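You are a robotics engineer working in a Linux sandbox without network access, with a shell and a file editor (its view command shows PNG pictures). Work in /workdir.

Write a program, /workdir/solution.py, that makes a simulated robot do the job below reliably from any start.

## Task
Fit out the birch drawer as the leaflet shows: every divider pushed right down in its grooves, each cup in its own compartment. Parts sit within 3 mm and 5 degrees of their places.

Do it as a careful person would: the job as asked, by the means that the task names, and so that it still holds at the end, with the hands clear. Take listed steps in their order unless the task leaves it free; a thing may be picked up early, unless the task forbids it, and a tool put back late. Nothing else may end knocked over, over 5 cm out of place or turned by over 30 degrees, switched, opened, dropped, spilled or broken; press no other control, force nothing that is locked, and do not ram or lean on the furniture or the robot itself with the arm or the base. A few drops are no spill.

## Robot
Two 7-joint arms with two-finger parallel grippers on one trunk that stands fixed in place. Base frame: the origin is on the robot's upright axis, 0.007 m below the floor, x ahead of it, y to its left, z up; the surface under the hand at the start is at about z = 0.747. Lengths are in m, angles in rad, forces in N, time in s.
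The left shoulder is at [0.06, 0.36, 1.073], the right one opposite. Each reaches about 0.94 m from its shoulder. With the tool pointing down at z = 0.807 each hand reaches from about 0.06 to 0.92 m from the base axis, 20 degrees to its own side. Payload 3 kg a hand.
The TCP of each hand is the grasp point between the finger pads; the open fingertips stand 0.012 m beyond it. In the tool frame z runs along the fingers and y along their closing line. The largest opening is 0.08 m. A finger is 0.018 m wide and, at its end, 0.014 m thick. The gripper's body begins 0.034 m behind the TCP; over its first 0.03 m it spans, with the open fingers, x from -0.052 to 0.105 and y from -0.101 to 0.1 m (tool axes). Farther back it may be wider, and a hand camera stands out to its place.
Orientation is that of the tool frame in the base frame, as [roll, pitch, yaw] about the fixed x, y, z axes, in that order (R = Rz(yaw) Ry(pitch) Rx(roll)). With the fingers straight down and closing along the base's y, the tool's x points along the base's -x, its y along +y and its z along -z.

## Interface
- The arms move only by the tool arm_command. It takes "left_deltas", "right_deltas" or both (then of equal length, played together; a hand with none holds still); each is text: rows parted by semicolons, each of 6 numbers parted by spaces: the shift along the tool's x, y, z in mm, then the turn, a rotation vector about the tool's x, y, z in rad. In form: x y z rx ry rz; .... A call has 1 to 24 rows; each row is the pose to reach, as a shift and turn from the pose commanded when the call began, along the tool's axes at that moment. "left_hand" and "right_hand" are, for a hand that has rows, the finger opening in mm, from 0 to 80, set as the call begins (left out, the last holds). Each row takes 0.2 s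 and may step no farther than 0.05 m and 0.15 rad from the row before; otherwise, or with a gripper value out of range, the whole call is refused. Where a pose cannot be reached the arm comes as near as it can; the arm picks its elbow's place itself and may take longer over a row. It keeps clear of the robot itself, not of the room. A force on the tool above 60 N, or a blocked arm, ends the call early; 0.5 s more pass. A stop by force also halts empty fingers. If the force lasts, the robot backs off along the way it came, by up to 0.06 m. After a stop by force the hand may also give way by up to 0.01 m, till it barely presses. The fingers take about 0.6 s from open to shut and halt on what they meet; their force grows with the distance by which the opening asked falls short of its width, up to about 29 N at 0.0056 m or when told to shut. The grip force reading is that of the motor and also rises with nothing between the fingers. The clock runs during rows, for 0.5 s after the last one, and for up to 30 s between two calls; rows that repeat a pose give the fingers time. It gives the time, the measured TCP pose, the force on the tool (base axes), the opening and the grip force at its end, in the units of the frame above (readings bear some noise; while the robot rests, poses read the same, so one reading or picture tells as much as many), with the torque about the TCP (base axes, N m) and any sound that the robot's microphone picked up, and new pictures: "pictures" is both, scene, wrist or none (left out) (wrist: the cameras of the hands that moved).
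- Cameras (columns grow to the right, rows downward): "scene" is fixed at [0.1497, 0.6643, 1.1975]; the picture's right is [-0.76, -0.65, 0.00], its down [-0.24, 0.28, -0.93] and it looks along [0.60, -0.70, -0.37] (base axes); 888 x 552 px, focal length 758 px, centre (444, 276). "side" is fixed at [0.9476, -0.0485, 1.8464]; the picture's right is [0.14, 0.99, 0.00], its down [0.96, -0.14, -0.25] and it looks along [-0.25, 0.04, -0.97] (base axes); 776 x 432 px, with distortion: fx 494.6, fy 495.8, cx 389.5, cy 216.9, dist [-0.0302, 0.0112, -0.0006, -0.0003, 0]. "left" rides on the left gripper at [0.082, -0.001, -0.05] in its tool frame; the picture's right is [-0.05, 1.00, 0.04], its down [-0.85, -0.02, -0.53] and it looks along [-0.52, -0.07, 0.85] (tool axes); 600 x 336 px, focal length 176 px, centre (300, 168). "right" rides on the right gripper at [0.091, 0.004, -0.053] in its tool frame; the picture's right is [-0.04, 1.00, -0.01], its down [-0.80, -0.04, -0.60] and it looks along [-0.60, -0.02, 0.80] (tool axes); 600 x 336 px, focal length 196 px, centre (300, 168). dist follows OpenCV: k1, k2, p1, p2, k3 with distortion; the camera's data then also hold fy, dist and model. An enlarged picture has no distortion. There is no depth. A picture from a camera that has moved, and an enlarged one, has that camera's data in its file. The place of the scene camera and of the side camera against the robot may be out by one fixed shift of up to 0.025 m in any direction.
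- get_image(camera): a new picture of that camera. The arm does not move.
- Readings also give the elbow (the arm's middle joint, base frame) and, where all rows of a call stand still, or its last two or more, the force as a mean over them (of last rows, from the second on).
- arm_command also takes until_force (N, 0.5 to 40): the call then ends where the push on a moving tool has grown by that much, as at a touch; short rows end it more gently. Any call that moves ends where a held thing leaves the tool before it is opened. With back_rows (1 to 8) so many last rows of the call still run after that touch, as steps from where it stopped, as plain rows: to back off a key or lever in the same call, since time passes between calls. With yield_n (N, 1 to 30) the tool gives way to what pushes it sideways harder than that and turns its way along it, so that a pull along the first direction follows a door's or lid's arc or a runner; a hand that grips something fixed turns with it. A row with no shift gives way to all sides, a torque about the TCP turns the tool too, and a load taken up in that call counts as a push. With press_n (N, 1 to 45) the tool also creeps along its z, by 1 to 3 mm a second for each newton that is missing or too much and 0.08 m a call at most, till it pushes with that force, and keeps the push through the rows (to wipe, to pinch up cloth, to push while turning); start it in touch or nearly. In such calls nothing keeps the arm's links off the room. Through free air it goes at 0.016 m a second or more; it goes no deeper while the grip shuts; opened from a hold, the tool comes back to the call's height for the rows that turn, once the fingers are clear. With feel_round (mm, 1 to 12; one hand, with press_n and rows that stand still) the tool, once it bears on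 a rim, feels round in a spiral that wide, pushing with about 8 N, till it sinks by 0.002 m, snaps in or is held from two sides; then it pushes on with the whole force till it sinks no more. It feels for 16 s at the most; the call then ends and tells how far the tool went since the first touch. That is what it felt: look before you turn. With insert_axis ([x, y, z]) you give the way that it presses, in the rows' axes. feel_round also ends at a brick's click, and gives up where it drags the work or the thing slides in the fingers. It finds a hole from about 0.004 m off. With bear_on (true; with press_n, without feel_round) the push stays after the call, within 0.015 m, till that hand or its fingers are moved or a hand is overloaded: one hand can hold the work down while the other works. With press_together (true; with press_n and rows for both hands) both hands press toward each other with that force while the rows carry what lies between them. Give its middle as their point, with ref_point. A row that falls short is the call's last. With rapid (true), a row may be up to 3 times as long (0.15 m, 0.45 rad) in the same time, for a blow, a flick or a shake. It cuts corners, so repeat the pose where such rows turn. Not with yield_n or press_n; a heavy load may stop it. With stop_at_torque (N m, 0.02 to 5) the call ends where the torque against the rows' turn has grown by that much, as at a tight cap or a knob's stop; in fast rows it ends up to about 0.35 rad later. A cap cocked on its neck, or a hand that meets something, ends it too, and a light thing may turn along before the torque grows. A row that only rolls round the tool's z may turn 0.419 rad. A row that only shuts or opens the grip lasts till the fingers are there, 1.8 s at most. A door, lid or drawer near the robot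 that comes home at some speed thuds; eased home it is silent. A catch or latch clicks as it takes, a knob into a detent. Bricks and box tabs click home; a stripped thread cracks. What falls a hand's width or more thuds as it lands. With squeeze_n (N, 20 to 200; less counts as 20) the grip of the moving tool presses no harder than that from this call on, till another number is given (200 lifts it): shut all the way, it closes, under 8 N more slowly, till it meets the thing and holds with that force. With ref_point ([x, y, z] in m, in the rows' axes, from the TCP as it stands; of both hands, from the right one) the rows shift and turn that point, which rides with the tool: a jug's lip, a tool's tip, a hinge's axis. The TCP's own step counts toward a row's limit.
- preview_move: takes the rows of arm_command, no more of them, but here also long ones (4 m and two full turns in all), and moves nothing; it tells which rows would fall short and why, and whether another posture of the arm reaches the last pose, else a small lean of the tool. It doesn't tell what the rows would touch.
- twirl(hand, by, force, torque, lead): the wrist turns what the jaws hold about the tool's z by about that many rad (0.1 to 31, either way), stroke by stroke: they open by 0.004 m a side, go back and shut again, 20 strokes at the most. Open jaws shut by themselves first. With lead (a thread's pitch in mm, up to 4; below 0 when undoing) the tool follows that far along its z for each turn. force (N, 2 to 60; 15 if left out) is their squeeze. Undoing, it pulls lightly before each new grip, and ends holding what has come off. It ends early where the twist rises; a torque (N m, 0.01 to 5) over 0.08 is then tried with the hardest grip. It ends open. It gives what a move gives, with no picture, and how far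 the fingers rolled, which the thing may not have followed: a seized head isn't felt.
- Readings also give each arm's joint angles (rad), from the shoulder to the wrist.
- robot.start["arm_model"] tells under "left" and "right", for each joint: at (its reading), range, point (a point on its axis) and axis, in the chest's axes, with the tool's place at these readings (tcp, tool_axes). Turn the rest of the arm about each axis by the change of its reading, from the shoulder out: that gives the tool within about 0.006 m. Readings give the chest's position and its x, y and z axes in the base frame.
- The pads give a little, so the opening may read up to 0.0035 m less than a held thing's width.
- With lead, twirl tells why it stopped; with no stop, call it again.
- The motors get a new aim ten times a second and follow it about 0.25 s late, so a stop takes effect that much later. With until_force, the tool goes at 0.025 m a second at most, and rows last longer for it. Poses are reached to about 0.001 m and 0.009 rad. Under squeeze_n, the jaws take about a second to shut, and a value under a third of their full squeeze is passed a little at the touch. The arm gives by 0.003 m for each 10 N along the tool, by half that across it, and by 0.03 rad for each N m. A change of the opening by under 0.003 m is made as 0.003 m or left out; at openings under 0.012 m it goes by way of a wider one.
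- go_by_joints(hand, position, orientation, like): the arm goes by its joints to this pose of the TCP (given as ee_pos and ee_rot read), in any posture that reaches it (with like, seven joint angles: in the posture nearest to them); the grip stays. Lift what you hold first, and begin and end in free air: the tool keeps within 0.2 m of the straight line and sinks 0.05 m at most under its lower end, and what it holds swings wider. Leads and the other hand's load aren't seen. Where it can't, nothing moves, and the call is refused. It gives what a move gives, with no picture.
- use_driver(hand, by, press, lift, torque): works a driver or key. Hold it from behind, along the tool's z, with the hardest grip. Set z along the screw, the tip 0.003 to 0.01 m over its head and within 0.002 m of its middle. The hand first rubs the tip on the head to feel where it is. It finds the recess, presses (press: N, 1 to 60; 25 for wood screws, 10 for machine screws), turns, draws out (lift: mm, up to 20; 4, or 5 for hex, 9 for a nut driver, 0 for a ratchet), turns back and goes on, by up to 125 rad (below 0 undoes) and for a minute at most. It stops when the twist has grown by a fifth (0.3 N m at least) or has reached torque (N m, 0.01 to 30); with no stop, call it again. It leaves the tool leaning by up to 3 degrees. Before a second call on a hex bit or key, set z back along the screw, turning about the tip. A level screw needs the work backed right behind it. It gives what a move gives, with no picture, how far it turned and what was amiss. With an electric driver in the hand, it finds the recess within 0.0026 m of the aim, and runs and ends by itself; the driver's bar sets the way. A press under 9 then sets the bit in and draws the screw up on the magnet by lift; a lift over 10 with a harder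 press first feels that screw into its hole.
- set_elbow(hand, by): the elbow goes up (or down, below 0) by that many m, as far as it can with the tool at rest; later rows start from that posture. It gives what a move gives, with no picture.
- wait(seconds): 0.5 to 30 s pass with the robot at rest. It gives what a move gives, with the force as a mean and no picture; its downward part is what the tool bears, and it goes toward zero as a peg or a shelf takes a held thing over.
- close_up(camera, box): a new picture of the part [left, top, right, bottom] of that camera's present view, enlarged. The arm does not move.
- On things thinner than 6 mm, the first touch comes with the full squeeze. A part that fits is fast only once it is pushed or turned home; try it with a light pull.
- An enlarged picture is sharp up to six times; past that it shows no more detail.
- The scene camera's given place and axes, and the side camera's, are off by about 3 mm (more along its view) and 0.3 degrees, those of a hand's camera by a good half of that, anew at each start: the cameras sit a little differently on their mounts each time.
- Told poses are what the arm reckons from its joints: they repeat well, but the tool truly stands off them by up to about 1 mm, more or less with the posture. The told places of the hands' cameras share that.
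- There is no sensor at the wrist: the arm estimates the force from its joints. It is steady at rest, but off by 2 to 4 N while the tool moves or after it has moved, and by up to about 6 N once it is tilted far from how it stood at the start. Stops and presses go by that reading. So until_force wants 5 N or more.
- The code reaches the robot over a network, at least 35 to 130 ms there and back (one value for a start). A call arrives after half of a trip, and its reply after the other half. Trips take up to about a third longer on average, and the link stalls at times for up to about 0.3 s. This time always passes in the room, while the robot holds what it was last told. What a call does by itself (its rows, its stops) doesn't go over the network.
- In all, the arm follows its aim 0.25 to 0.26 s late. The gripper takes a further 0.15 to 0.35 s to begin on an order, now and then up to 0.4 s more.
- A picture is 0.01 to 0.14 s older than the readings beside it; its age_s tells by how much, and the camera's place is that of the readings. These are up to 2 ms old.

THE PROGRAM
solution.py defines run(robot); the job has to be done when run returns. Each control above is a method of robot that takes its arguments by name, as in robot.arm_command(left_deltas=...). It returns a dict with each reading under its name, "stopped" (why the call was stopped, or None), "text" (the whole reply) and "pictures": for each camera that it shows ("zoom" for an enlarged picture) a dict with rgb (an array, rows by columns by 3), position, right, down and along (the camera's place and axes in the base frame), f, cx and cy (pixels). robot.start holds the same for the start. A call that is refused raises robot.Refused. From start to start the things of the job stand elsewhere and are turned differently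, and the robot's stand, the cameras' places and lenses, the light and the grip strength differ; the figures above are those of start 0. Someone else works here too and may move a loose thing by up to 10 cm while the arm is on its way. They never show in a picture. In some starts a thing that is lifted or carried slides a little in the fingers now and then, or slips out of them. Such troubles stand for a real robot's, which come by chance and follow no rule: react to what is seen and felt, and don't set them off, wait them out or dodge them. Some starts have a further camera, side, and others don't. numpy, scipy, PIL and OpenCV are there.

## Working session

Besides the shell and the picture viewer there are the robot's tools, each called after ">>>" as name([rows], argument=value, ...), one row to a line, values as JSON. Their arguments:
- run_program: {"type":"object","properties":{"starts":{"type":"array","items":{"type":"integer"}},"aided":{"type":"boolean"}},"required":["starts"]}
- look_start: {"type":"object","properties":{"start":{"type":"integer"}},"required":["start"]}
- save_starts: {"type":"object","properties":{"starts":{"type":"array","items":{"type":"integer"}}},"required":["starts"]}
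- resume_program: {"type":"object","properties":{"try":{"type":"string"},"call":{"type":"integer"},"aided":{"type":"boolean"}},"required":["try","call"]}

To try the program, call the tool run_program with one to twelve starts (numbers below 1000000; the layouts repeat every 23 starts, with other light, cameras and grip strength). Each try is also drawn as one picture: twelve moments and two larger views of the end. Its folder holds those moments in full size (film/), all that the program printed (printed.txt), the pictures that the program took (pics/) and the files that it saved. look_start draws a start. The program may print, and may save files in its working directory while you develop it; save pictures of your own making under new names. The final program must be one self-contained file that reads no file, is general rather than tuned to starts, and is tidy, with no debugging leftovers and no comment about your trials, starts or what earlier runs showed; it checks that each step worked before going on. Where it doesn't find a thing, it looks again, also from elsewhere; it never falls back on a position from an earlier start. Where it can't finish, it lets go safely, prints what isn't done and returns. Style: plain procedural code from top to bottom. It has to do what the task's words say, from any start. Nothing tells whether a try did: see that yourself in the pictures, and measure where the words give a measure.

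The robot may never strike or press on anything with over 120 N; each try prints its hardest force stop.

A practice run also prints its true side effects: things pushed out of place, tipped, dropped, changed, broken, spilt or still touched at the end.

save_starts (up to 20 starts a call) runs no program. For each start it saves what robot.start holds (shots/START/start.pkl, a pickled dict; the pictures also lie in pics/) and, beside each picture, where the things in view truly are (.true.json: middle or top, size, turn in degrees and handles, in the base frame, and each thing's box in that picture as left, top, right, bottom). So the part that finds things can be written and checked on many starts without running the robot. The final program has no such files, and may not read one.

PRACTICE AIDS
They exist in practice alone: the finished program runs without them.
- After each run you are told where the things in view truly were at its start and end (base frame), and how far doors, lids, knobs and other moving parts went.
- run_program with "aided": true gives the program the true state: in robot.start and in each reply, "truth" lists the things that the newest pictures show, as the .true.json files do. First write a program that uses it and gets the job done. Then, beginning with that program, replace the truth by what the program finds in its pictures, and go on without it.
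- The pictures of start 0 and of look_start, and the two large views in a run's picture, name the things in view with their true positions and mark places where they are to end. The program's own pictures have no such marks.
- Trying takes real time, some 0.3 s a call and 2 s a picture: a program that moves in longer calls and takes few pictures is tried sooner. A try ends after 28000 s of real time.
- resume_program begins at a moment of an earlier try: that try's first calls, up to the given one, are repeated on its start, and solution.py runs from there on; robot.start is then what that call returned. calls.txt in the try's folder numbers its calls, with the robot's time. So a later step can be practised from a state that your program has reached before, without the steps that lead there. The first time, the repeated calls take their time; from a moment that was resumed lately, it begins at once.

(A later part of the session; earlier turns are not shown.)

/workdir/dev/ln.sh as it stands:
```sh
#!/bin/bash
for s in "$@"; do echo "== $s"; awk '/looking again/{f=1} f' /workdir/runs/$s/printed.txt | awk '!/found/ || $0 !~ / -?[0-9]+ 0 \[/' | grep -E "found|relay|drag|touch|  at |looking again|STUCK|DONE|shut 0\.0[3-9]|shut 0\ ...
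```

>>> run_program(starts=[53,2376,231], aided=true)

```text
start 53: the program ran to its end; ended at 64 s after 21 calls; force stops 0; side effects: none; picture: runs/054_start53/film.png
truly, at the start (base frame, m): birch drawer middle [0.644, 0.011, 0.779], turned 100.0 degrees; long drawer rail middle [0.88, -0.02, 0.777], turned 84.0 degrees; grooved divider middle [0.738, 0.433, 0.777], turned 164.0 degrees; grooved divider middle [0.726, 0.392, 0.777], turned 164.0 degrees; grooved divider middle [0.714, 0.35, 0.777], turned 164.0 degrees; grooved divider middle [0.703, 0.308, 0.777], turned 164.0 degrees; short divider middle [0.606, -0.283, 0.777], turned -91.0 degrees; short divider middle [0.646, -0.284, 0.777], turned -91.0 degrees; short divider middle [0.686, -0.284, 0.777], turned -91.0 degrees; short divider middle [0.727, -0.285, 0.777], turned -91.0 degrees; short divider middle [0.767, -0.292, 0.777], turned -93.0 degrees; short divider middle [0.807, -0.286, 0.777], turned -91.0 degrees; short divider middle [0.848, -0.287, 0.777], turned -91.0 degrees; white organizer cup middle [0.783, -0.445, 0.779], turned -82.0 degrees; blue organizer cup middle [0.509, -0.278, 0.779], turned 130.0 degrees; red organizer cup middle [0.92, -0.358, 0.779], turned -57.0 degrees
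truly, at the end (base frame, m): birch drawer middle [0.644, 0.011, 0.779], turned 100.0 degrees; long drawer rail middle [0.88, -0.02, 0.777], turned 84.0 degrees; grooved divider middle [0.738, 0.433, 0.777], turned 164.0 degrees; grooved divider middle [0.726, 0.392, 0.777], turned 164.0 degrees; grooved divider middle [0.714, 0.35, 0.777], turned 164.0 degrees; grooved divider middle [0.703, 0.308, 0.777], turned 164.0 degrees; short divider middle [0.606, -0.283, 0.777], turned -91.0 degrees; short divider middle [0.646, -0.284, 0.777], turned -91.0 degrees; short divider middle [0.686, -0.284, 0.777], turned -91.0 degrees; short divider middle [0.727, -0.285, 0.777], turned -91.0 degrees; short divider middle [0.767, -0.292, 0.777], turned -93.0 degrees; short divider middle [0.807, -0.286, 0.777], turned -91.0 degrees; short divider middle [0.848, -0.287, 0.777], turned -91.0 degrees; white organizer cup middle [0.783, -0.445, 0.779], turned -82.0 degrees; blue organizer cup middle [0.509, -0.278, 0.779], turned 130.0 degrees; red organizer cup middle [0.92, -0.358, 0.779], turned -57.0 degrees
[0] [0.54 0.14 1.04] [0.1271, 0.3291, 1.3911]
[2] calib left 0.9479166666666666 [-1.48  0.32 -1.74 -0.13 -1.18  2.53]
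[9] [ 0.76 -0.36  1.2 ] [0.3028, -0.2911, 1.28]
[12] calib right 0.9891304347826086 [-0.12  0.67 -2.71 -0.24  0.66 -2.48]
[21] wall -5.0 0.615 0.18 0.03

start 2376: the program ran to its end; ended at 63 s after 21 calls; force stops 0; side effects: none; picture: runs/054_start2376/film.png
truly, at the start (base frame, m): birch drawer middle [0.644, 0.011, 0.779], turned 100.0 degrees; long drawer rail middle [0.88, -0.02, 0.777], turned 84.0 degrees; grooved divider middle [0.738, 0.433, 0.777], turned 164.0 degrees; grooved divider middle [0.726, 0.392, 0.777], turned 164.0 degrees; grooved divider middle [0.714, 0.35, 0.777], turned 164.0 degrees; grooved divider middle [0.703, 0.308, 0.777], turned 164.0 degrees; short divider middle [0.606, -0.283, 0.777], turned -91.0 degrees; short divider middle [0.646, -0.284, 0.777], turned -91.0 degrees; short divider middle [0.687, -0.284, 0.777], turned -91.0 degrees; short divider middle [0.727, -0.285, 0.777], turned -91.0 degrees; short divider middle [0.767, -0.292, 0.777], turned -93.0 degrees; short divider middle [0.807, -0.286, 0.777], turned -91.0 degrees; short divider middle [0.848, -0.287, 0.777], turned -91.0 degrees; white organizer cup middle [0.783, -0.445, 0.779], turned -82.0 degrees; blue organizer cup middle [0.509, -0.278, 0.779], turned 130.0 degrees; red organizer cup middle [0.92, -0.357, 0.779], turned -57.0 degrees
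truly, at the end (base frame, m): birch drawer middle [0.644, 0.011, 0.779], turned 100.0 degrees; long drawer rail middle [0.88, -0.02, 0.777], turned 84.0 degrees; grooved divider middle [0.738, 0.433, 0.777], turned 164.0 degrees; grooved divider middle [0.726, 0.392, 0.777], turned 164.0 degrees; grooved divider middle [0.714, 0.35, 0.777], turned 164.0 degrees; grooved divider middle [0.703, 0.308, 0.777], turned 164.0 degrees; short divider middle [0.606, -0.283, 0.777], turned -91.0 degrees; short divider middle [0.646, -0.284, 0.777], turned -91.0 degrees; short divider middle [0.687, -0.284, 0.777], turned -91.0 degrees; short divider middle [0.727, -0.285, 0.777], turned -91.0 degrees; short divider middle [0.767, -0.292, 0.777], turned -93.0 degrees; short divider middle [0.807, -0.286, 0.777], turned -91.0 degrees; short divider middle [0.848, -0.287, 0.777], turned -91.0 degrees; white organizer cup middle [0.783, -0.445, 0.779], turned -82.0 degrees; blue organizer cup middle [0.509, -0.278, 0.779], turned 130.0 degrees; red organizer cup middle [0.92, -0.357, 0.779], turned -57.0 degrees
[0] [0.52 0.16 1.06] [0.101, 0.339, 1.396]
[2] calib left 0.9791666666666666 [-1.82 -1.49 -3.86 -1.08 -0.2  -0.06]
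[9] [ 0.76 -0.36  1.2 ] [0.3028, -0.292, 1.28]
[12] calib right 0.978021978021978 [-1.73 -0.27  2.38  0.04  0.87 -0.98]
[21] wall -5.0 0.612 0.21 0.04

start 231: the program ran to its end; ended at 68 s after 21 calls; force stops 0; side effects: none; picture: runs/054_start231/film.png
truly, at the start (base frame, m): birch drawer middle [0.692, -0.081, 0.772], turned -101.0 degrees; long drawer rail middle [0.9, -0.136, 0.77], turned 90.0 degrees; grooved divider middle [0.757, 0.333, 0.77], turned 165.0 degrees; grooved divider middle [0.745, 0.286, 0.77], turned 165.0 degrees; grooved divider middle [0.732, 0.239, 0.77], turned 165.0 degrees; grooved divider middle [0.719, 0.192, 0.77], turned 165.0 degrees; short divider middle [0.538, -0.353, 0.77], turned -100.0 degrees; short divider middle [0.585, -0.344, 0.77], turned -101.0 degrees; short divider middle [0.629, -0.353, 0.77], turned -101.0 degrees; short divider middle [0.674, -0.362, 0.77], turned -101.0 degrees; short divider middle [0.718, -0.371, 0.77], turned -101.0 degrees; short divider middle [0.759, -0.393, 0.77], turned -101.0 degrees; short divider middle [0.807, -0.389, 0.77], turned -101.0 degrees; white organizer cup middle [0.885, -0.509, 0.773], turned -124.0 degrees; blue organizer cup middle [0.756, -0.498, 0.773], turned -47.0 degrees; red organizer cup middle [0.638, -0.481, 0.773], turned -141.0 degrees
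truly, at the end (base frame, m): birch drawer middle [0.692, -0.081, 0.772], turned -101.0 degrees; long drawer rail middle [0.9, -0.136, 0.77], turned 90.0 degrees; grooved divider middle [0.757, 0.333, 0.77], turned 165.0 degrees; grooved divider middle [0.745, 0.286, 0.77], turned 165.0 degrees; grooved divider middle [0.732, 0.239, 0.77], turned 165.0 degrees; grooved divider middle [0.719, 0.192, 0.77], turned 165.0 degrees; short divider middle [0.538, -0.353, 0.77], turned -100.0 degrees; short divider middle [0.585, -0.344, 0.77], turned -101.0 degrees; short divider middle [0.629, -0.353, 0.77], turned -101.0 degrees; short divider middle [0.674, -0.362, 0.77], turned -101.0 degrees; short divider middle [0.718, -0.371, 0.77], turned -101.0 degrees; short divider middle [0.759, -0.393, 0.77], turned -101.0 degrees; short divider middle [0.807, -0.389, 0.77], turned -101.0 degrees; white organizer cup middle [0.885, -0.509, 0.773], turned -124.0 degrees; blue organizer cup middle [0.756, -0.498, 0.773], turned -47.0 degrees; red organizer cup middle [0.638, -0.481, 0.773], turned -141.0 degrees
[0] [0.65 0.05 1.06] [0.2348, 0.2741, 1.3348]
[2] calib left 0.9666666666666667 [-1.25  1.09  0.05 -0.66 -0.92  0.22]
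[9] [ 0.75 -0.36  1.2 ] [0.2929, -0.284, 1.2881]
[12] calib right 1.0 [-1.66 -0.58  2.37 -0.01  2.87  3.28]
[21] wall -12.5 0.603 0.19 0.04
```

```bash
cd /workdir; W=130 dev/ln.sh 050_start232 050_start234 | grep -v " at \["; grep -h -E "SETBACK|DROP " runs/050_start232/printed.txt runs/050_start234/printed.txt | sed "s/('birch drawer[^)]*), //; s/('short[^)]*), //g; s/('grooved[^)]*), //g; s/ organizer//g" | cut -c1-150
```

```text
== 050_start232
white cup: the arm could not go on
[279] found cup 0.40 [ 667.05 -499.33 770.88] -4 87 [ 1.07 32.4 ]
[279] white cup relay right cost 4.6 span 58 [-2.07 -2.07 23.15] pitch 1.34 roll 0.00
[285] shut 0.0557 35.2
[292] white cup relay right cost 3.2 span 58 [-0.77 -2.89 33.53] pitch 1.50 roll 0.00
white cup: the part is not where it was
[362] found cup 0.45 [ 400.52 -225.47 767.39] -91 89 [31.63 -0.47]
[362] white cup relay right cost 2.0 span 58 [-1.52 -1.52 51.22] pitch -0.80 roll 0.00
white cup: the hand met something
[435] found cup 0.44 [ 400.3 -225.5 766.97] -89 89 [31.85 -0.78]
[435] white cup relay right cost 8.0 span 58 [ 1.86 -1.08 51.22] pitch -0.80 roll 0.00
white cup: the hand met something
[507] found cup 0.43 [ 339.27 -226.63 773.64] 93 91 [30.73 0.63]
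[507] white cup relay right cost 14.0 span 58 [-1.52 1.52 51.22] pitch -0.80 roll 0.00
white cup: the hand met something
[579] found cup 0.45 [ 400.44 -227.97 768.02] -90 89 [31.71 2.28]
[579] white cup relay right cost 2.6 span 58 [-0.75 -2.79 40.45] pitch -1.30 roll 0.00
[584] shut 0.0561 35.2
[590] white cup relay right cost 1.8 span 58 [-0.61 -2.27 51. ] pitch -0.90 roll 0.00
[594] shut 0.0565 35.5
[600] white cup relay right cost 1.8 span 58 [-0.61 -2.27 51. ] pitch -0.90 roll 0.00
[604] shut 0.0565 34.9
[610] white cup relay right cost 1.8 span 58 [-0.61 -2.27 51. ] pitch -0.90 roll 0.00
[614] shut 0.0565 35.0
[620] white cup relay right cost 1.8 span 58 [-0.61 -2.27 51. ] pitch -0.90 roll 0.00
[624] shut 0.0565 35.3
[630] white cup relay right cost 1.8 span 58 [-0.61 -2.27 51. ] pitch -0.90 roll 0.00
[634] shut 0.0565 35.3
[640] white cup relay right cost 1.8 span 58 [-0.61 -2.27 51. ] pitch -0.90 roll 0.00
[644] shut 0.0565 35.1
[650] white cup relay right cost 1.8 span 58 [-0.61 -2.27 51. ] pitch -0.90 roll 0.00
[654] shut 0.0565 35.0
[660] white cup relay right cost 1.8 span 58 [-0.61 -2.27 51. ] pitch -0.90 roll 0.00
[664] shut 0.0565 35.4
[670] white cup relay right cost 1.8 span 58 [-0.61 -2.27 51. ] pitch -0.90 roll 0.00
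[674] shut 0.0565 34.6
[680] white cup relay right cost 1.8 span 58 [-0.61 -2.27 51. ] pitch -0.90 roll 0.00
[684] shut 0.0565 35.3
[690] white cup relay right cost 1.8 span 58 [-0.61 -2.27 51. ] pitch -0.90 roll 0.00
[694] shut 0.0565 35.5
[700] white cup relay right cost 1.8 span 58 [-0.61 -2.27 51. ] pitch -0.90 roll 0.00
[704] shut 0.057 35.3
[710] white cup relay right cost 1.8 span 58 [-0.61 -2.27 51. ] pitch -0.90 roll 0.00
[714] shut 0.0565 35.3
[720] STUCK the white cup could not be fitted
== 050_start234
white cup: the arm could not go on
[310] found cup 0.46 [ 808.82 -457.45 767.17] -75 89 [-27.82 -5.55]
[310] white cup relay right cost 0.2 span 62 [17.58 10.15 31. ] pitch 0.00 roll 0.00
[316] shut 0.0614 59.7
[325] white cup relay left cost 2.0 span 58 [ 0.56 2.08 51.09] pitch -0.80 roll 0.00
[332] shut 0.0564 60.0
white cup: the arm could not go on
[407] found cup 0.27 [298.33 32.94 773.62] 152 78 [412.67 330.06]
[407] white cup relay right cost 2.3 span 4 [19.38 19.38 60. ] pitch -0.30 roll 0.00
white cup: the arm could not go on
[488] found cup 0.50 [ 649.79 -746.24 766.34] 74 92 [-3.79 90.24]
[494] shut 0.004 60.2
[506] blue cup relay right cost 2.3 span 58 [ 2.58 -0.69 47.21] pitch -1.10 roll 0.00
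blue cup: the part is not where it was
[579] found short 0.38 [ 776.15 -559.05 743.76] -104 3 [-1.15 1.05]
[584] shut 0.004 59.5
blue cup: DROPPED
[617] found short 0.30 [ 775.96 -559.16 743.72] -104 3 [-0.96 1.16]
[656] found cup 0.31 [328.34 96.47 823.83] 89 59 [ 434.66 -168.47]
[661] shut 0.004 60.3
[678] shut 0.004 60.1
[691] red cup relay left cost 0.9 span 4 [-26.47 -7.09 60. ] pitch -0.00 roll 0.00
red cup: the part is not where it was
[726] found short 0.33 [ 775.56 -559.35 743.72] -104 3 [-0.56 1.35]
[766] found cup 0.25 [298.24 33.59 770.43] 107 78 [ 464.76 -105.59]
[766] red cup relay right cost 2.3 span 4 [ -7.09 -26.47 60. ] pitch -0.30 roll 0.00
red cup: the arm could not go on
[806] found short 0.46 [ 776.33 -564.48 743.8 ] -103 3 [-1.33 6.48]
[846] found cup 0.44 [322.08 32.69 843.69] -93 87 [ 440.92 -104.69]
[846] red cup relay right cost 1.8 span 58 [ 1.86 1.08 51.09] pitch 0.80 roll 0.00
red cup: the part is not where it was
[854] STUCK enough surveys
[206] DROP cup [ 0.65 -0.4   0.89]
[211] SETBACK [('white cup', [0.667, -0.529, 0.773], -179.0, 89)]
[295] SETBACK [('white cup', [0.37, -0.226, 0.773], -88.0, 89)]
[367] SETBACK [('white cup', [0.37, -0.226, 0.773], -88.0, 89)]
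[440] SETBACK [('white cup', [0.37, -0.226, 0.773], -88.0, 89)]
[512] SETBACK [('white cup', [0.37, -0.226, 0.773], -88.0, 89)]
[236] DROP cup [ 0.81 -0.52  0.89]
[241] SETBACK [('white cup', [0.781, -0.463, 0.766], -75.0, 89)]
[336] SETBACK [('white cup', [0.446, 0.302, 0.044], 173.0, 67)]
[411] SETBACK [('white cup', [0.711, 0.363, 0.026], 44.0, 89)]
[510] SETBACK [('white cup', [0.711, 0.363, 0.026], 44.0, 89)]
[588] SETBACK [('white cup', [0.711, 0.363, 0.026], 44.0, 89), ('blue cup', [0.658, -0.379, 0.775], -124.0, 0)]
[696] SETBACK [('white cup', [0.711, 0.363, 0.026], 44.0, 89)]
[771] SETBACK [('white cup', [0.711, 0.363, 0.026], 44.0, 89)]
[850] SETBACK [('long drawer rail', [0.714, -0.225, 0.766], 86.0, 0), ('white cup', [0.711, 0.363, 0.026], 44.0, 89), ('blue cup', [0.758, -0.15, 0.77
```

```bash
cd /workdir; ls; ls dev src; wc -l src/*.py dev/run.py; cat dev/run.py; cat dev/final.sh
```

```text
dev
old
pics
runs
shots
solution.py
src
start0
dev:
a.png
a1.png
a2.png
a3.png
a4.png
a5.png
a6.png
a7.png
a8.png
anyg.py
b1.png
b2.png
b3.png
b4.png
b5.png
b6.png
b7.png
b8.png
base.py
bd.sh
build.sh
bundle.py
cache
cache.py
cases.py
col.py
cupdrop.py
debug.py
depths.py
drawers.pkl
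drops.py
ed.py
ev.sh
fallen.py
final.sh
first.py
fk.py
found69.pkl
found70.pkl
found71.pkl
found72.pkl
found74.pkl
found75.pkl
found76.pkl
found77.pkl
found78.pkl
found79.pkl
found80.pkl
found97.pkl
found_042_start138_182.pkl
found_042_start138_43.pkl
found_042_start138_552.pkl
found_042_start139_226.pkl
found_042_start139_59.pkl
found_042_start139_646.pkl
found_042_start140_431.pkl
found_042_start140_44.pkl
found_042_start141_83.pkl
found_042_start142_200.pkl
found_042_start142_50.pkl
found_042_start142_527.pkl
found_042_start142_978.pkl
found_042_start149_466.pkl
found_042_start149_57.pkl
found_042_start149_842.pkl
ft.py
ft.sh
jt.py
lane.py
lane2.py
lanedrop.py
lib.py
ln.sh
m.png
m2.png
mont.py
p.sh
plantest.py
probe1.py
probe10.py
probe11.py
probe12.py
probe14.py
probe2.py
probe3.py
probe4.py
probe5.py
probe6.py
probe7.py
probe8.py
probe9.py
push.py
q.sh
r.sh
rb.sh
rec.py
rec2.py
rec3.py
resurvey.py
run.py
show.py
showfound.py
sp.py
spans.py
state.py
sub.py
t1.py
t10.py
t11.py
t12.py
t13.py
t14.py
t15.py
t16.py
t17.py
t18.py
t186.py
t19.py
t2.py
t20.py
t21.py
t22.py
t23.py
t24.py
t25.py
t26.py
t27.py
t28.py
t29.py
t3.py
t30.py
t31.py
t32.py
t4.py
t5.py
t6.py
t7.py
t8.py
t9.py
tr.py
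truepose.py
util.py
why.py

src:
00_head.py
10_motion.py
20_vision.py
30_look.py
40_plan.py
50_work.py
80_setup.py
   66 src/00_head.py
  222 src/10_motion.py
  321 src/20_vision.py
  449 src/30_look.py
  227 src/40_plan.py
  543 src/50_work.py
   15 src/80_setup.py
   20 dev/run.py
 1863 total


def run(robot):
    set_up(robot)
    steps = []
    try:
        for hand in HANDS:
            come_in(hand)
            calibrate(hand)
        wide = find_drawer()
        find_wall()
        survey(wide)
        steps = leaflet()
        while steps:
            do_step(*steps[0])
            del steps[0]
    except (Stuck, robot.Refused) as trouble:
        print('Stopped: %s. Not done: %s.' % (trouble, ', '.join(step[0] for step in steps) or 'every step'))
    finally:
        free_hands()
#!/bin/bash
# the finished program: no logs
cd /workdir && cat src/*.py dev/run.py | grep -v '^ *log(' > solution.py; python3 -c "import ast;ast.parse(open('/workdir/solution.py').read())"; wc -l solution.py
```

```bash
cd /workdir; cat src/00_head.py src/10_motion.py
```

```text
from functools import cache, partial
from itertools import permutations

import cv2
import numpy as np
from numpy.linalg import inv, norm
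from scipy.ndimage import gaussian_filter
from scipy.spatial import ConvexHull
from scipy.spatial.distance import cdist
from scipy.spatial.transform import Rotation

UP = np.array([0.0, 0.0, 1.0])
HANDS = ('left', 'right')

# The arms.
UPPER_ARM, FOREARM, FOREARM_KINK, WRIST_BACK, WRIST_OUT = 0.327, 0.393, 0.21, 0.207, 0.088
STRETCH = 0.716
ARM_STIFFNESS, HARDEST_PUSH = 3300, 56
ROLL_MIDDLE, ROLL_SPAN = {'left': -0.785, 'right': 0.785}, 2.75

# Balls (x, y, z, radius) round the fingers, the hand, its camera and the wrist, in the tool's axes.
HAND_BALLS = np.array([[0, 45, 0, 15], [0, -45, 0, 15], [0, 80, -60, 38], [0, -80, -60, 38], [-35, 0, -60, 25], [95, 0, -65, 38],
                       [0, 0, -140, 60], [0, 0, -250, 70]]) / 1000

# The edges of a shut finger that its camera sees, in the tool's axes.
FINGER_EDGES = np.array([[[9, 2, 9.54], [9, 13, 9.54]], [[9, 9.4, -4], [9, 9.4, 8.5]], [[9, 14.29, -4], [9, 14.29, 8.5]],
                         [[-9, 1, -5.48], [-9, 5.5, -5.48]], [[-7, 8.46, -5.48], [7, 8.46, -5.48]]]) / 1000

# About how high the work lies; the true height is measured.
TABLE = 0.747

# Nothing is put down nearer to the robot than this.
NEAREST = 0.34

# The kit at its nominal size; the real size is this times a measured scale.
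DRAWER_DEPTH, DRAWER_WIDTH, DRAWER_HEIGHT, WALL, FLOOR = 0.264, 0.404, 0.061, 0.012, 0.006
THICK, HEIGHT = 0.010, 0.045
GROOVE_WIDTH, GROOVE_DEPTH = 0.0116, 0.0035
LENGTH = {'rail': 0.385, 'grooved': 0.167, 'short': 0.073}
COLUMN, ROW = 0.078, 0.040
RAIL_X, GROOVED_X, BACK_X = 0.047, -0.039, 0.086
RACK_FLOOR, RACK_TOP = 0.006, 0.016
CUP_RADIUS, CUP_WALL, CUP_HEIGHT = 0.029, 0.0032, 0.062
LEAFLET_WIDTH, LEAFLET_HEIGHT, LEAFLET_FOOT, LEAFLET_LEAN = 0.42, 0.307, 0.005, np.pi / 6

# How much wider than a thing the fingers open to take it and to let it go.
TAKING_PLAY = {'rail': 0.010, 'grooved': 0.016, 'short': 0.014, 'cup': 0.018}
LEAVING_PLAY = {'rail': 0.012, 'grooved': 0.012, 'short': 0.010, 'cup': 0.012}

# Where a board can be taken, counted from its middle.
GRIP_OFFSETS = {'rail': (0, 0.022, 0.058, 0.078, 0.098, 0.136, 0.158, 0.18), 'grooved': (0.02, 0.058), 'short': (0, 0.012, 0.022, 0.028)}

COUNT = {'rail': 1, 'grooved': 4, 'short': 7, 'cup': 3}
HUES = (80, 80, 12)
BLUENESS = {'red cup': -0.36, 'white cup': -0.03, 'blue cup': 0.24}

S = {}


class Setback(Exception):
    """A step went wrong and can be tried again after a fresh look."""


class Stuck(Exception):
    """The job cannot go on."""


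# ---------------------------------------------------------------- poses

def turn(vector):
    return Rotation.from_rotvec(vector).as_matrix()


def pose(position, axes=np.eye(3)):
    T = np.zeros(np.shape(position)[:-1] + (4, 4))
    T[..., :3, :3], T[..., :3, 3], T[..., 3, 3] = axes, position, 1
    return T


def upright(x, y, z, yaw):
    return pose([x, y, z], turn(UP * yaw))


def carry(T, points):
    return np.asarray(points, float) @ T[:3, :3].T + T[:3, 3]


def shifted(T, shift):
    return pose(T[:3, 3] + shift, T[:3, :3])


def at_height(T, z):
    return shifted(T, UP * (z - T[2, 3]))


def yaw_of(T):
    return np.arctan2(T[1, 0], T[0, 0])


def wrap(angle, period=2 * np.pi):
    return (angle + period / 2) % period - period / 2


def gap(A, B):
    """Shift and turn that lead from pose A to pose B, in A's axes."""
    D = inv(A) @ B
    return D[:3, 3], Rotation.from_matrix(D[:3, :3]).as_rotvec()


def between(A, B, share):
    shift, spin = gap(A, B)
    return A @ pose(shift * share, turn(spin * share))


def tool_axes(yaw, pitch=0.0, roll=0.0):
    """Fingers down, the camera facing along yaw; a positive pitch lifts the camera."""
    angles = np.stack(np.broadcast_arrays(yaw, roll, pitch), -1)
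    return Rotation.from_euler('ZXY', angles).as_matrix() * [-1, 1, -1]


# ---------------------------------------------------------------- arms

def other(hand):
    return HANDS[hand == 'left']


def side_of(hand):
    return 1 if hand == 'left' else -1


def posture(hand, T):
    """For a tool pose, or a stack of them: the way from shoulder to wrist, its length, and the last joint's roll."""
    z = T[..., :3, 2]
    arm = T[..., :3, 3] - WRIST_BACK * z - S['shoulder'][hand]
    inward = (arm * z).sum(-1, keepdims=True) * z - arm
    inward /= norm(inward, axis=-1, keepdims=True)
    arm += WRIST_OUT * inward
    roll = np.arctan2((inward * T[..., :3, 1]).sum(-1), (inward * T[..., :3, 0]).sum(-1))
    return arm, norm(arm, axis=-1), wrap(roll - ROLL_MIDDLE[hand]) + ROLL_MIDDLE[hand]


def bend(hand, T):
    """The sine of the angle by which the tool points under the line of the forearm."""
    arm, distance, _ = posture(hand, T)
    corner = np.arccos(np.minimum((distance ** 2 + FOREARM ** 2 - UPPER_ARM ** 2) / (2 * distance * FOREARM), 1))
    dip = corner + FOREARM_KINK - np.arcsin(arm[..., 2] / distance)
    outward = (T[..., :2, 2] * arm[..., :2]).sum(-1) / norm(arm[..., :2], axis=-1)
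    return -outward * np.sin(dip) - T[..., 2, 2] * np.cos(dip)


def wall_room(T):
    """How far hand and wrist keep from the wall."""
    plane = S['wall'] @ T
    return (plane[..., :3] @ HAND_BALLS[:, :3].T - HAND_BALLS[:, 3]).min(-1) + plane[..., 3]


def off_wall(T, room):
    return shifted(T, S['wall'][:3] * max(room - wall_room(T), 0))


def reaches(hand, T, stretch=STRETCH):
    arm, distance, roll = posture(hand, T)
    free = (arm[..., 2] + S['shoulder'][hand][2] > S['table'] + 0.14) & (T[..., 2, 2] < -0.35) & (wall_room(T) > 0.008)
    return (0.26 < distance) & (distance < stretch) & (abs(roll - ROLL_MIDDLE[hand]) < ROLL_SPAN) & free


def tool(hand):
    reading = S['reading']
    return pose(reading[hand + '_ee_pos'], Rotation.from_euler('xyz', reading[hand + '_ee_rot']).as_matrix())


def opening(hand):
    return S['reading'][hand + '_grip_width']


def load(hand):
    return S['reading'][hand + '_force'][2]


def send(hand, poses, width=None, touching=False, **options):
    """One call with a row for each pose. True if all rows ran."""
    aim = S['aim'][hand]
    rows = []
    for T in poses:
        shift, spin = gap(aim, T)
        rows.append(' '.join('%.5f' % v for v in np.r_[shift * 1000, spin]))
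    if width is not None:
        options[hand + '_hand'] = float(np.clip(width * 1000, 0, 80))
    options[hand + '_deltas'] = '; '.join(rows)
    reading = S['reading'] = S['robot'].arm_command(**options)
    whole = reading['stopped'] is None and 'out of reach' not in reading['text']
    S['overloads'][hand] = (S['overloads'][hand] + 1) * any(word in reading['text'] for word in ('passed its limit', 'was blocked'))
    if not whole or 'press_n' in options:
        S['aim'][hand], S['trust'][hand] = tool(hand), 0
    elif touching:
        S['aim'][hand] = poses[-1]
    else:
        # The commanded pose is not told: it is averaged from where the free arm comes to rest.
        astray = norm(gap(poses[-1], tool(hand))[0]) > 0.004
        S['trust'][hand] = 1 if astray else min(S['trust'][hand] + 1, 5)
        S['aim'][hand] = between(poses[-1], tool(hand), 1 / S['trust'][hand])
    if S['overloads'][hand] == 3:
        raise Stuck('the %s arm is caught on something' % hand)
    return whole


def move(hand, *waypoints, step=0.045, rest=0, **options):
    """Straight lines through the waypoints, then `rest` rows at rest. True if it got there."""
    poses = [S['aim'][hand]]
    for T in waypoints:
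        start = poses[-1]
        shift, spin = gap(start, T)
        count = max(1, int(np.ceil(max(norm(shift) / step, norm(spin) / 0.125))))
        poses += [between(start, T, (i + 1) / count) for i in range(count)]
    poses = poses[1:] + poses[-1:] * rest
    for first in range(0, len(poses), 24):
        if not send(hand, poses[first:first + 24], **options):
            return False
    return True


def come_in(hand):
    """A hand that starts far out to its side may hang beyond a low wall: it rises, and feels its way round to the front, elbow first."""
    start, shoulder = tool(hand), S['shoulder'][hand] * [1, 1, 0]
    x, y, _ = start[:3, 3] + [0.07, 0, 0] - shoulder
    if side_of(hand) * y < 0.25:
        return
    arc = [pose(shoulder + turn(UP * yaw) @ [np.hypot(x, y), 0, S['table'] + 0.45], start[:3, :3]) for yaw in np.linspace(np.arctan2(y, x), 0, 6)]
    S['reading'] = S['robot'].set_elbow(hand=hand, by=-0.04)
    for goal in arc:
        move(hand, goal, until_force=15)
        if S['reading']['stopped']:
            raise Stuck('the %s hand cannot be brought to the table' % hand)


def twisted(hand):
    return abs(S['reading'][hand + '_joint angles'][2]) > 0.75


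def straighten(hand, height):
    """Move by move the elbow drifts out, where there may be a wall, and the upper arm twists.
    This undoes both, the twist only in free air at that height. False if the arm was stopped."""
    x, y, _ = posture(hand, tool(hand))[0]
    if abs((S['reading'][hand + '_elbow'] - S['shoulder'][hand]) @ [-y, x, 0]) > 0.06 * np.hypot(x, y):
        S['reading'] = S['robot'].set_elbow(hand=hand, by=0.2)
    if not twisted(hand):
        return True
    if S['aim'][hand][2, 3] < height - 0.002 and not move(hand, at_height(S['aim'][hand], height)):
        return False
    reading = S['reading']
    joints = reading[hand + '_joint angles']
    like = [float(-side_of(hand) * np.arctan2(y, x)), float(joints[1] * np.cos(joints[2])), 0, *joints[3:]]
    try:
        S['reading'] = S['robot'].go_by_joints(hand=hand, position=reading[hand + '_ee_pos'], orientation=reading[hand + '_ee_rot'], like=like)
    except S['robot'].Refused:
        log('UNTWIST REFUSED', joints)
        return True
    log('   untwist', hand, np.array(joints), np.array(S['reading'][hand + '_joint angles']), mm(S['aim'][hand], tool(hand)))
    S['aim'][hand], S['trust'][hand] = tool(hand), 0
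    return S['reading']['stopped'] is None


def travel(hand, goal, height, rest=0, width=None):
    """Up to the height, across with the wrist turning the way its joint allows, and down to the goal."""
    start = S['aim'][hand]
    ends = [at_height(T, max(T[2, 3], height)) for T in (start, goal)]
    yaws, leans = [], []
    for T in ends:
        lean = Rotation.align_vectors([T[:3, 2]], [-UP])[0]
        yaw = yaw_of(pose(np.zeros(3), -lean.as_matrix().T @ T[:3, :3]))
        dx, dy, _ = T[:3, 3] - S['shoulder'][hand]
        unwound = np.arctan2(dy, dx) + posture(hand, T)[2]
        yaws.append(unwound + wrap(yaw - unwound))
        leans.append(lean.as_rotvec())
    sweep = np.hypot(yaws[1] - yaws[0], norm(leans[1] - leans[0]))
    count = max(1, int(np.ceil(max(norm(ends[1][:3, 3] - ends[0][:3, 3]) / 0.044, sweep / 0.115))))
    waypoints = ends[:1] if start[2, 3] < height - 0.002 else []
    for share in np.linspace(0, 1, count + 1)[1:]:
        position, yaw, lean = ((1 - share) * a + share * b for a, b in ([T[:3, 3] for T in ends], yaws, leans))
        waypoints.append(off_wall(pose(position, turn(lean) @ tool_axes(yaw)), 0.025))
    while straighten(hand, height):
        leg = 3 if twisted(hand) else 8
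        if len(waypoints) < leg + 4:
            return move(hand, *waypoints, goal, rest=rest, width=width)
        if not move(hand, *waypoints[:leg], width=width, touching=True):
            break
        del waypoints[:leg]
    return False
```

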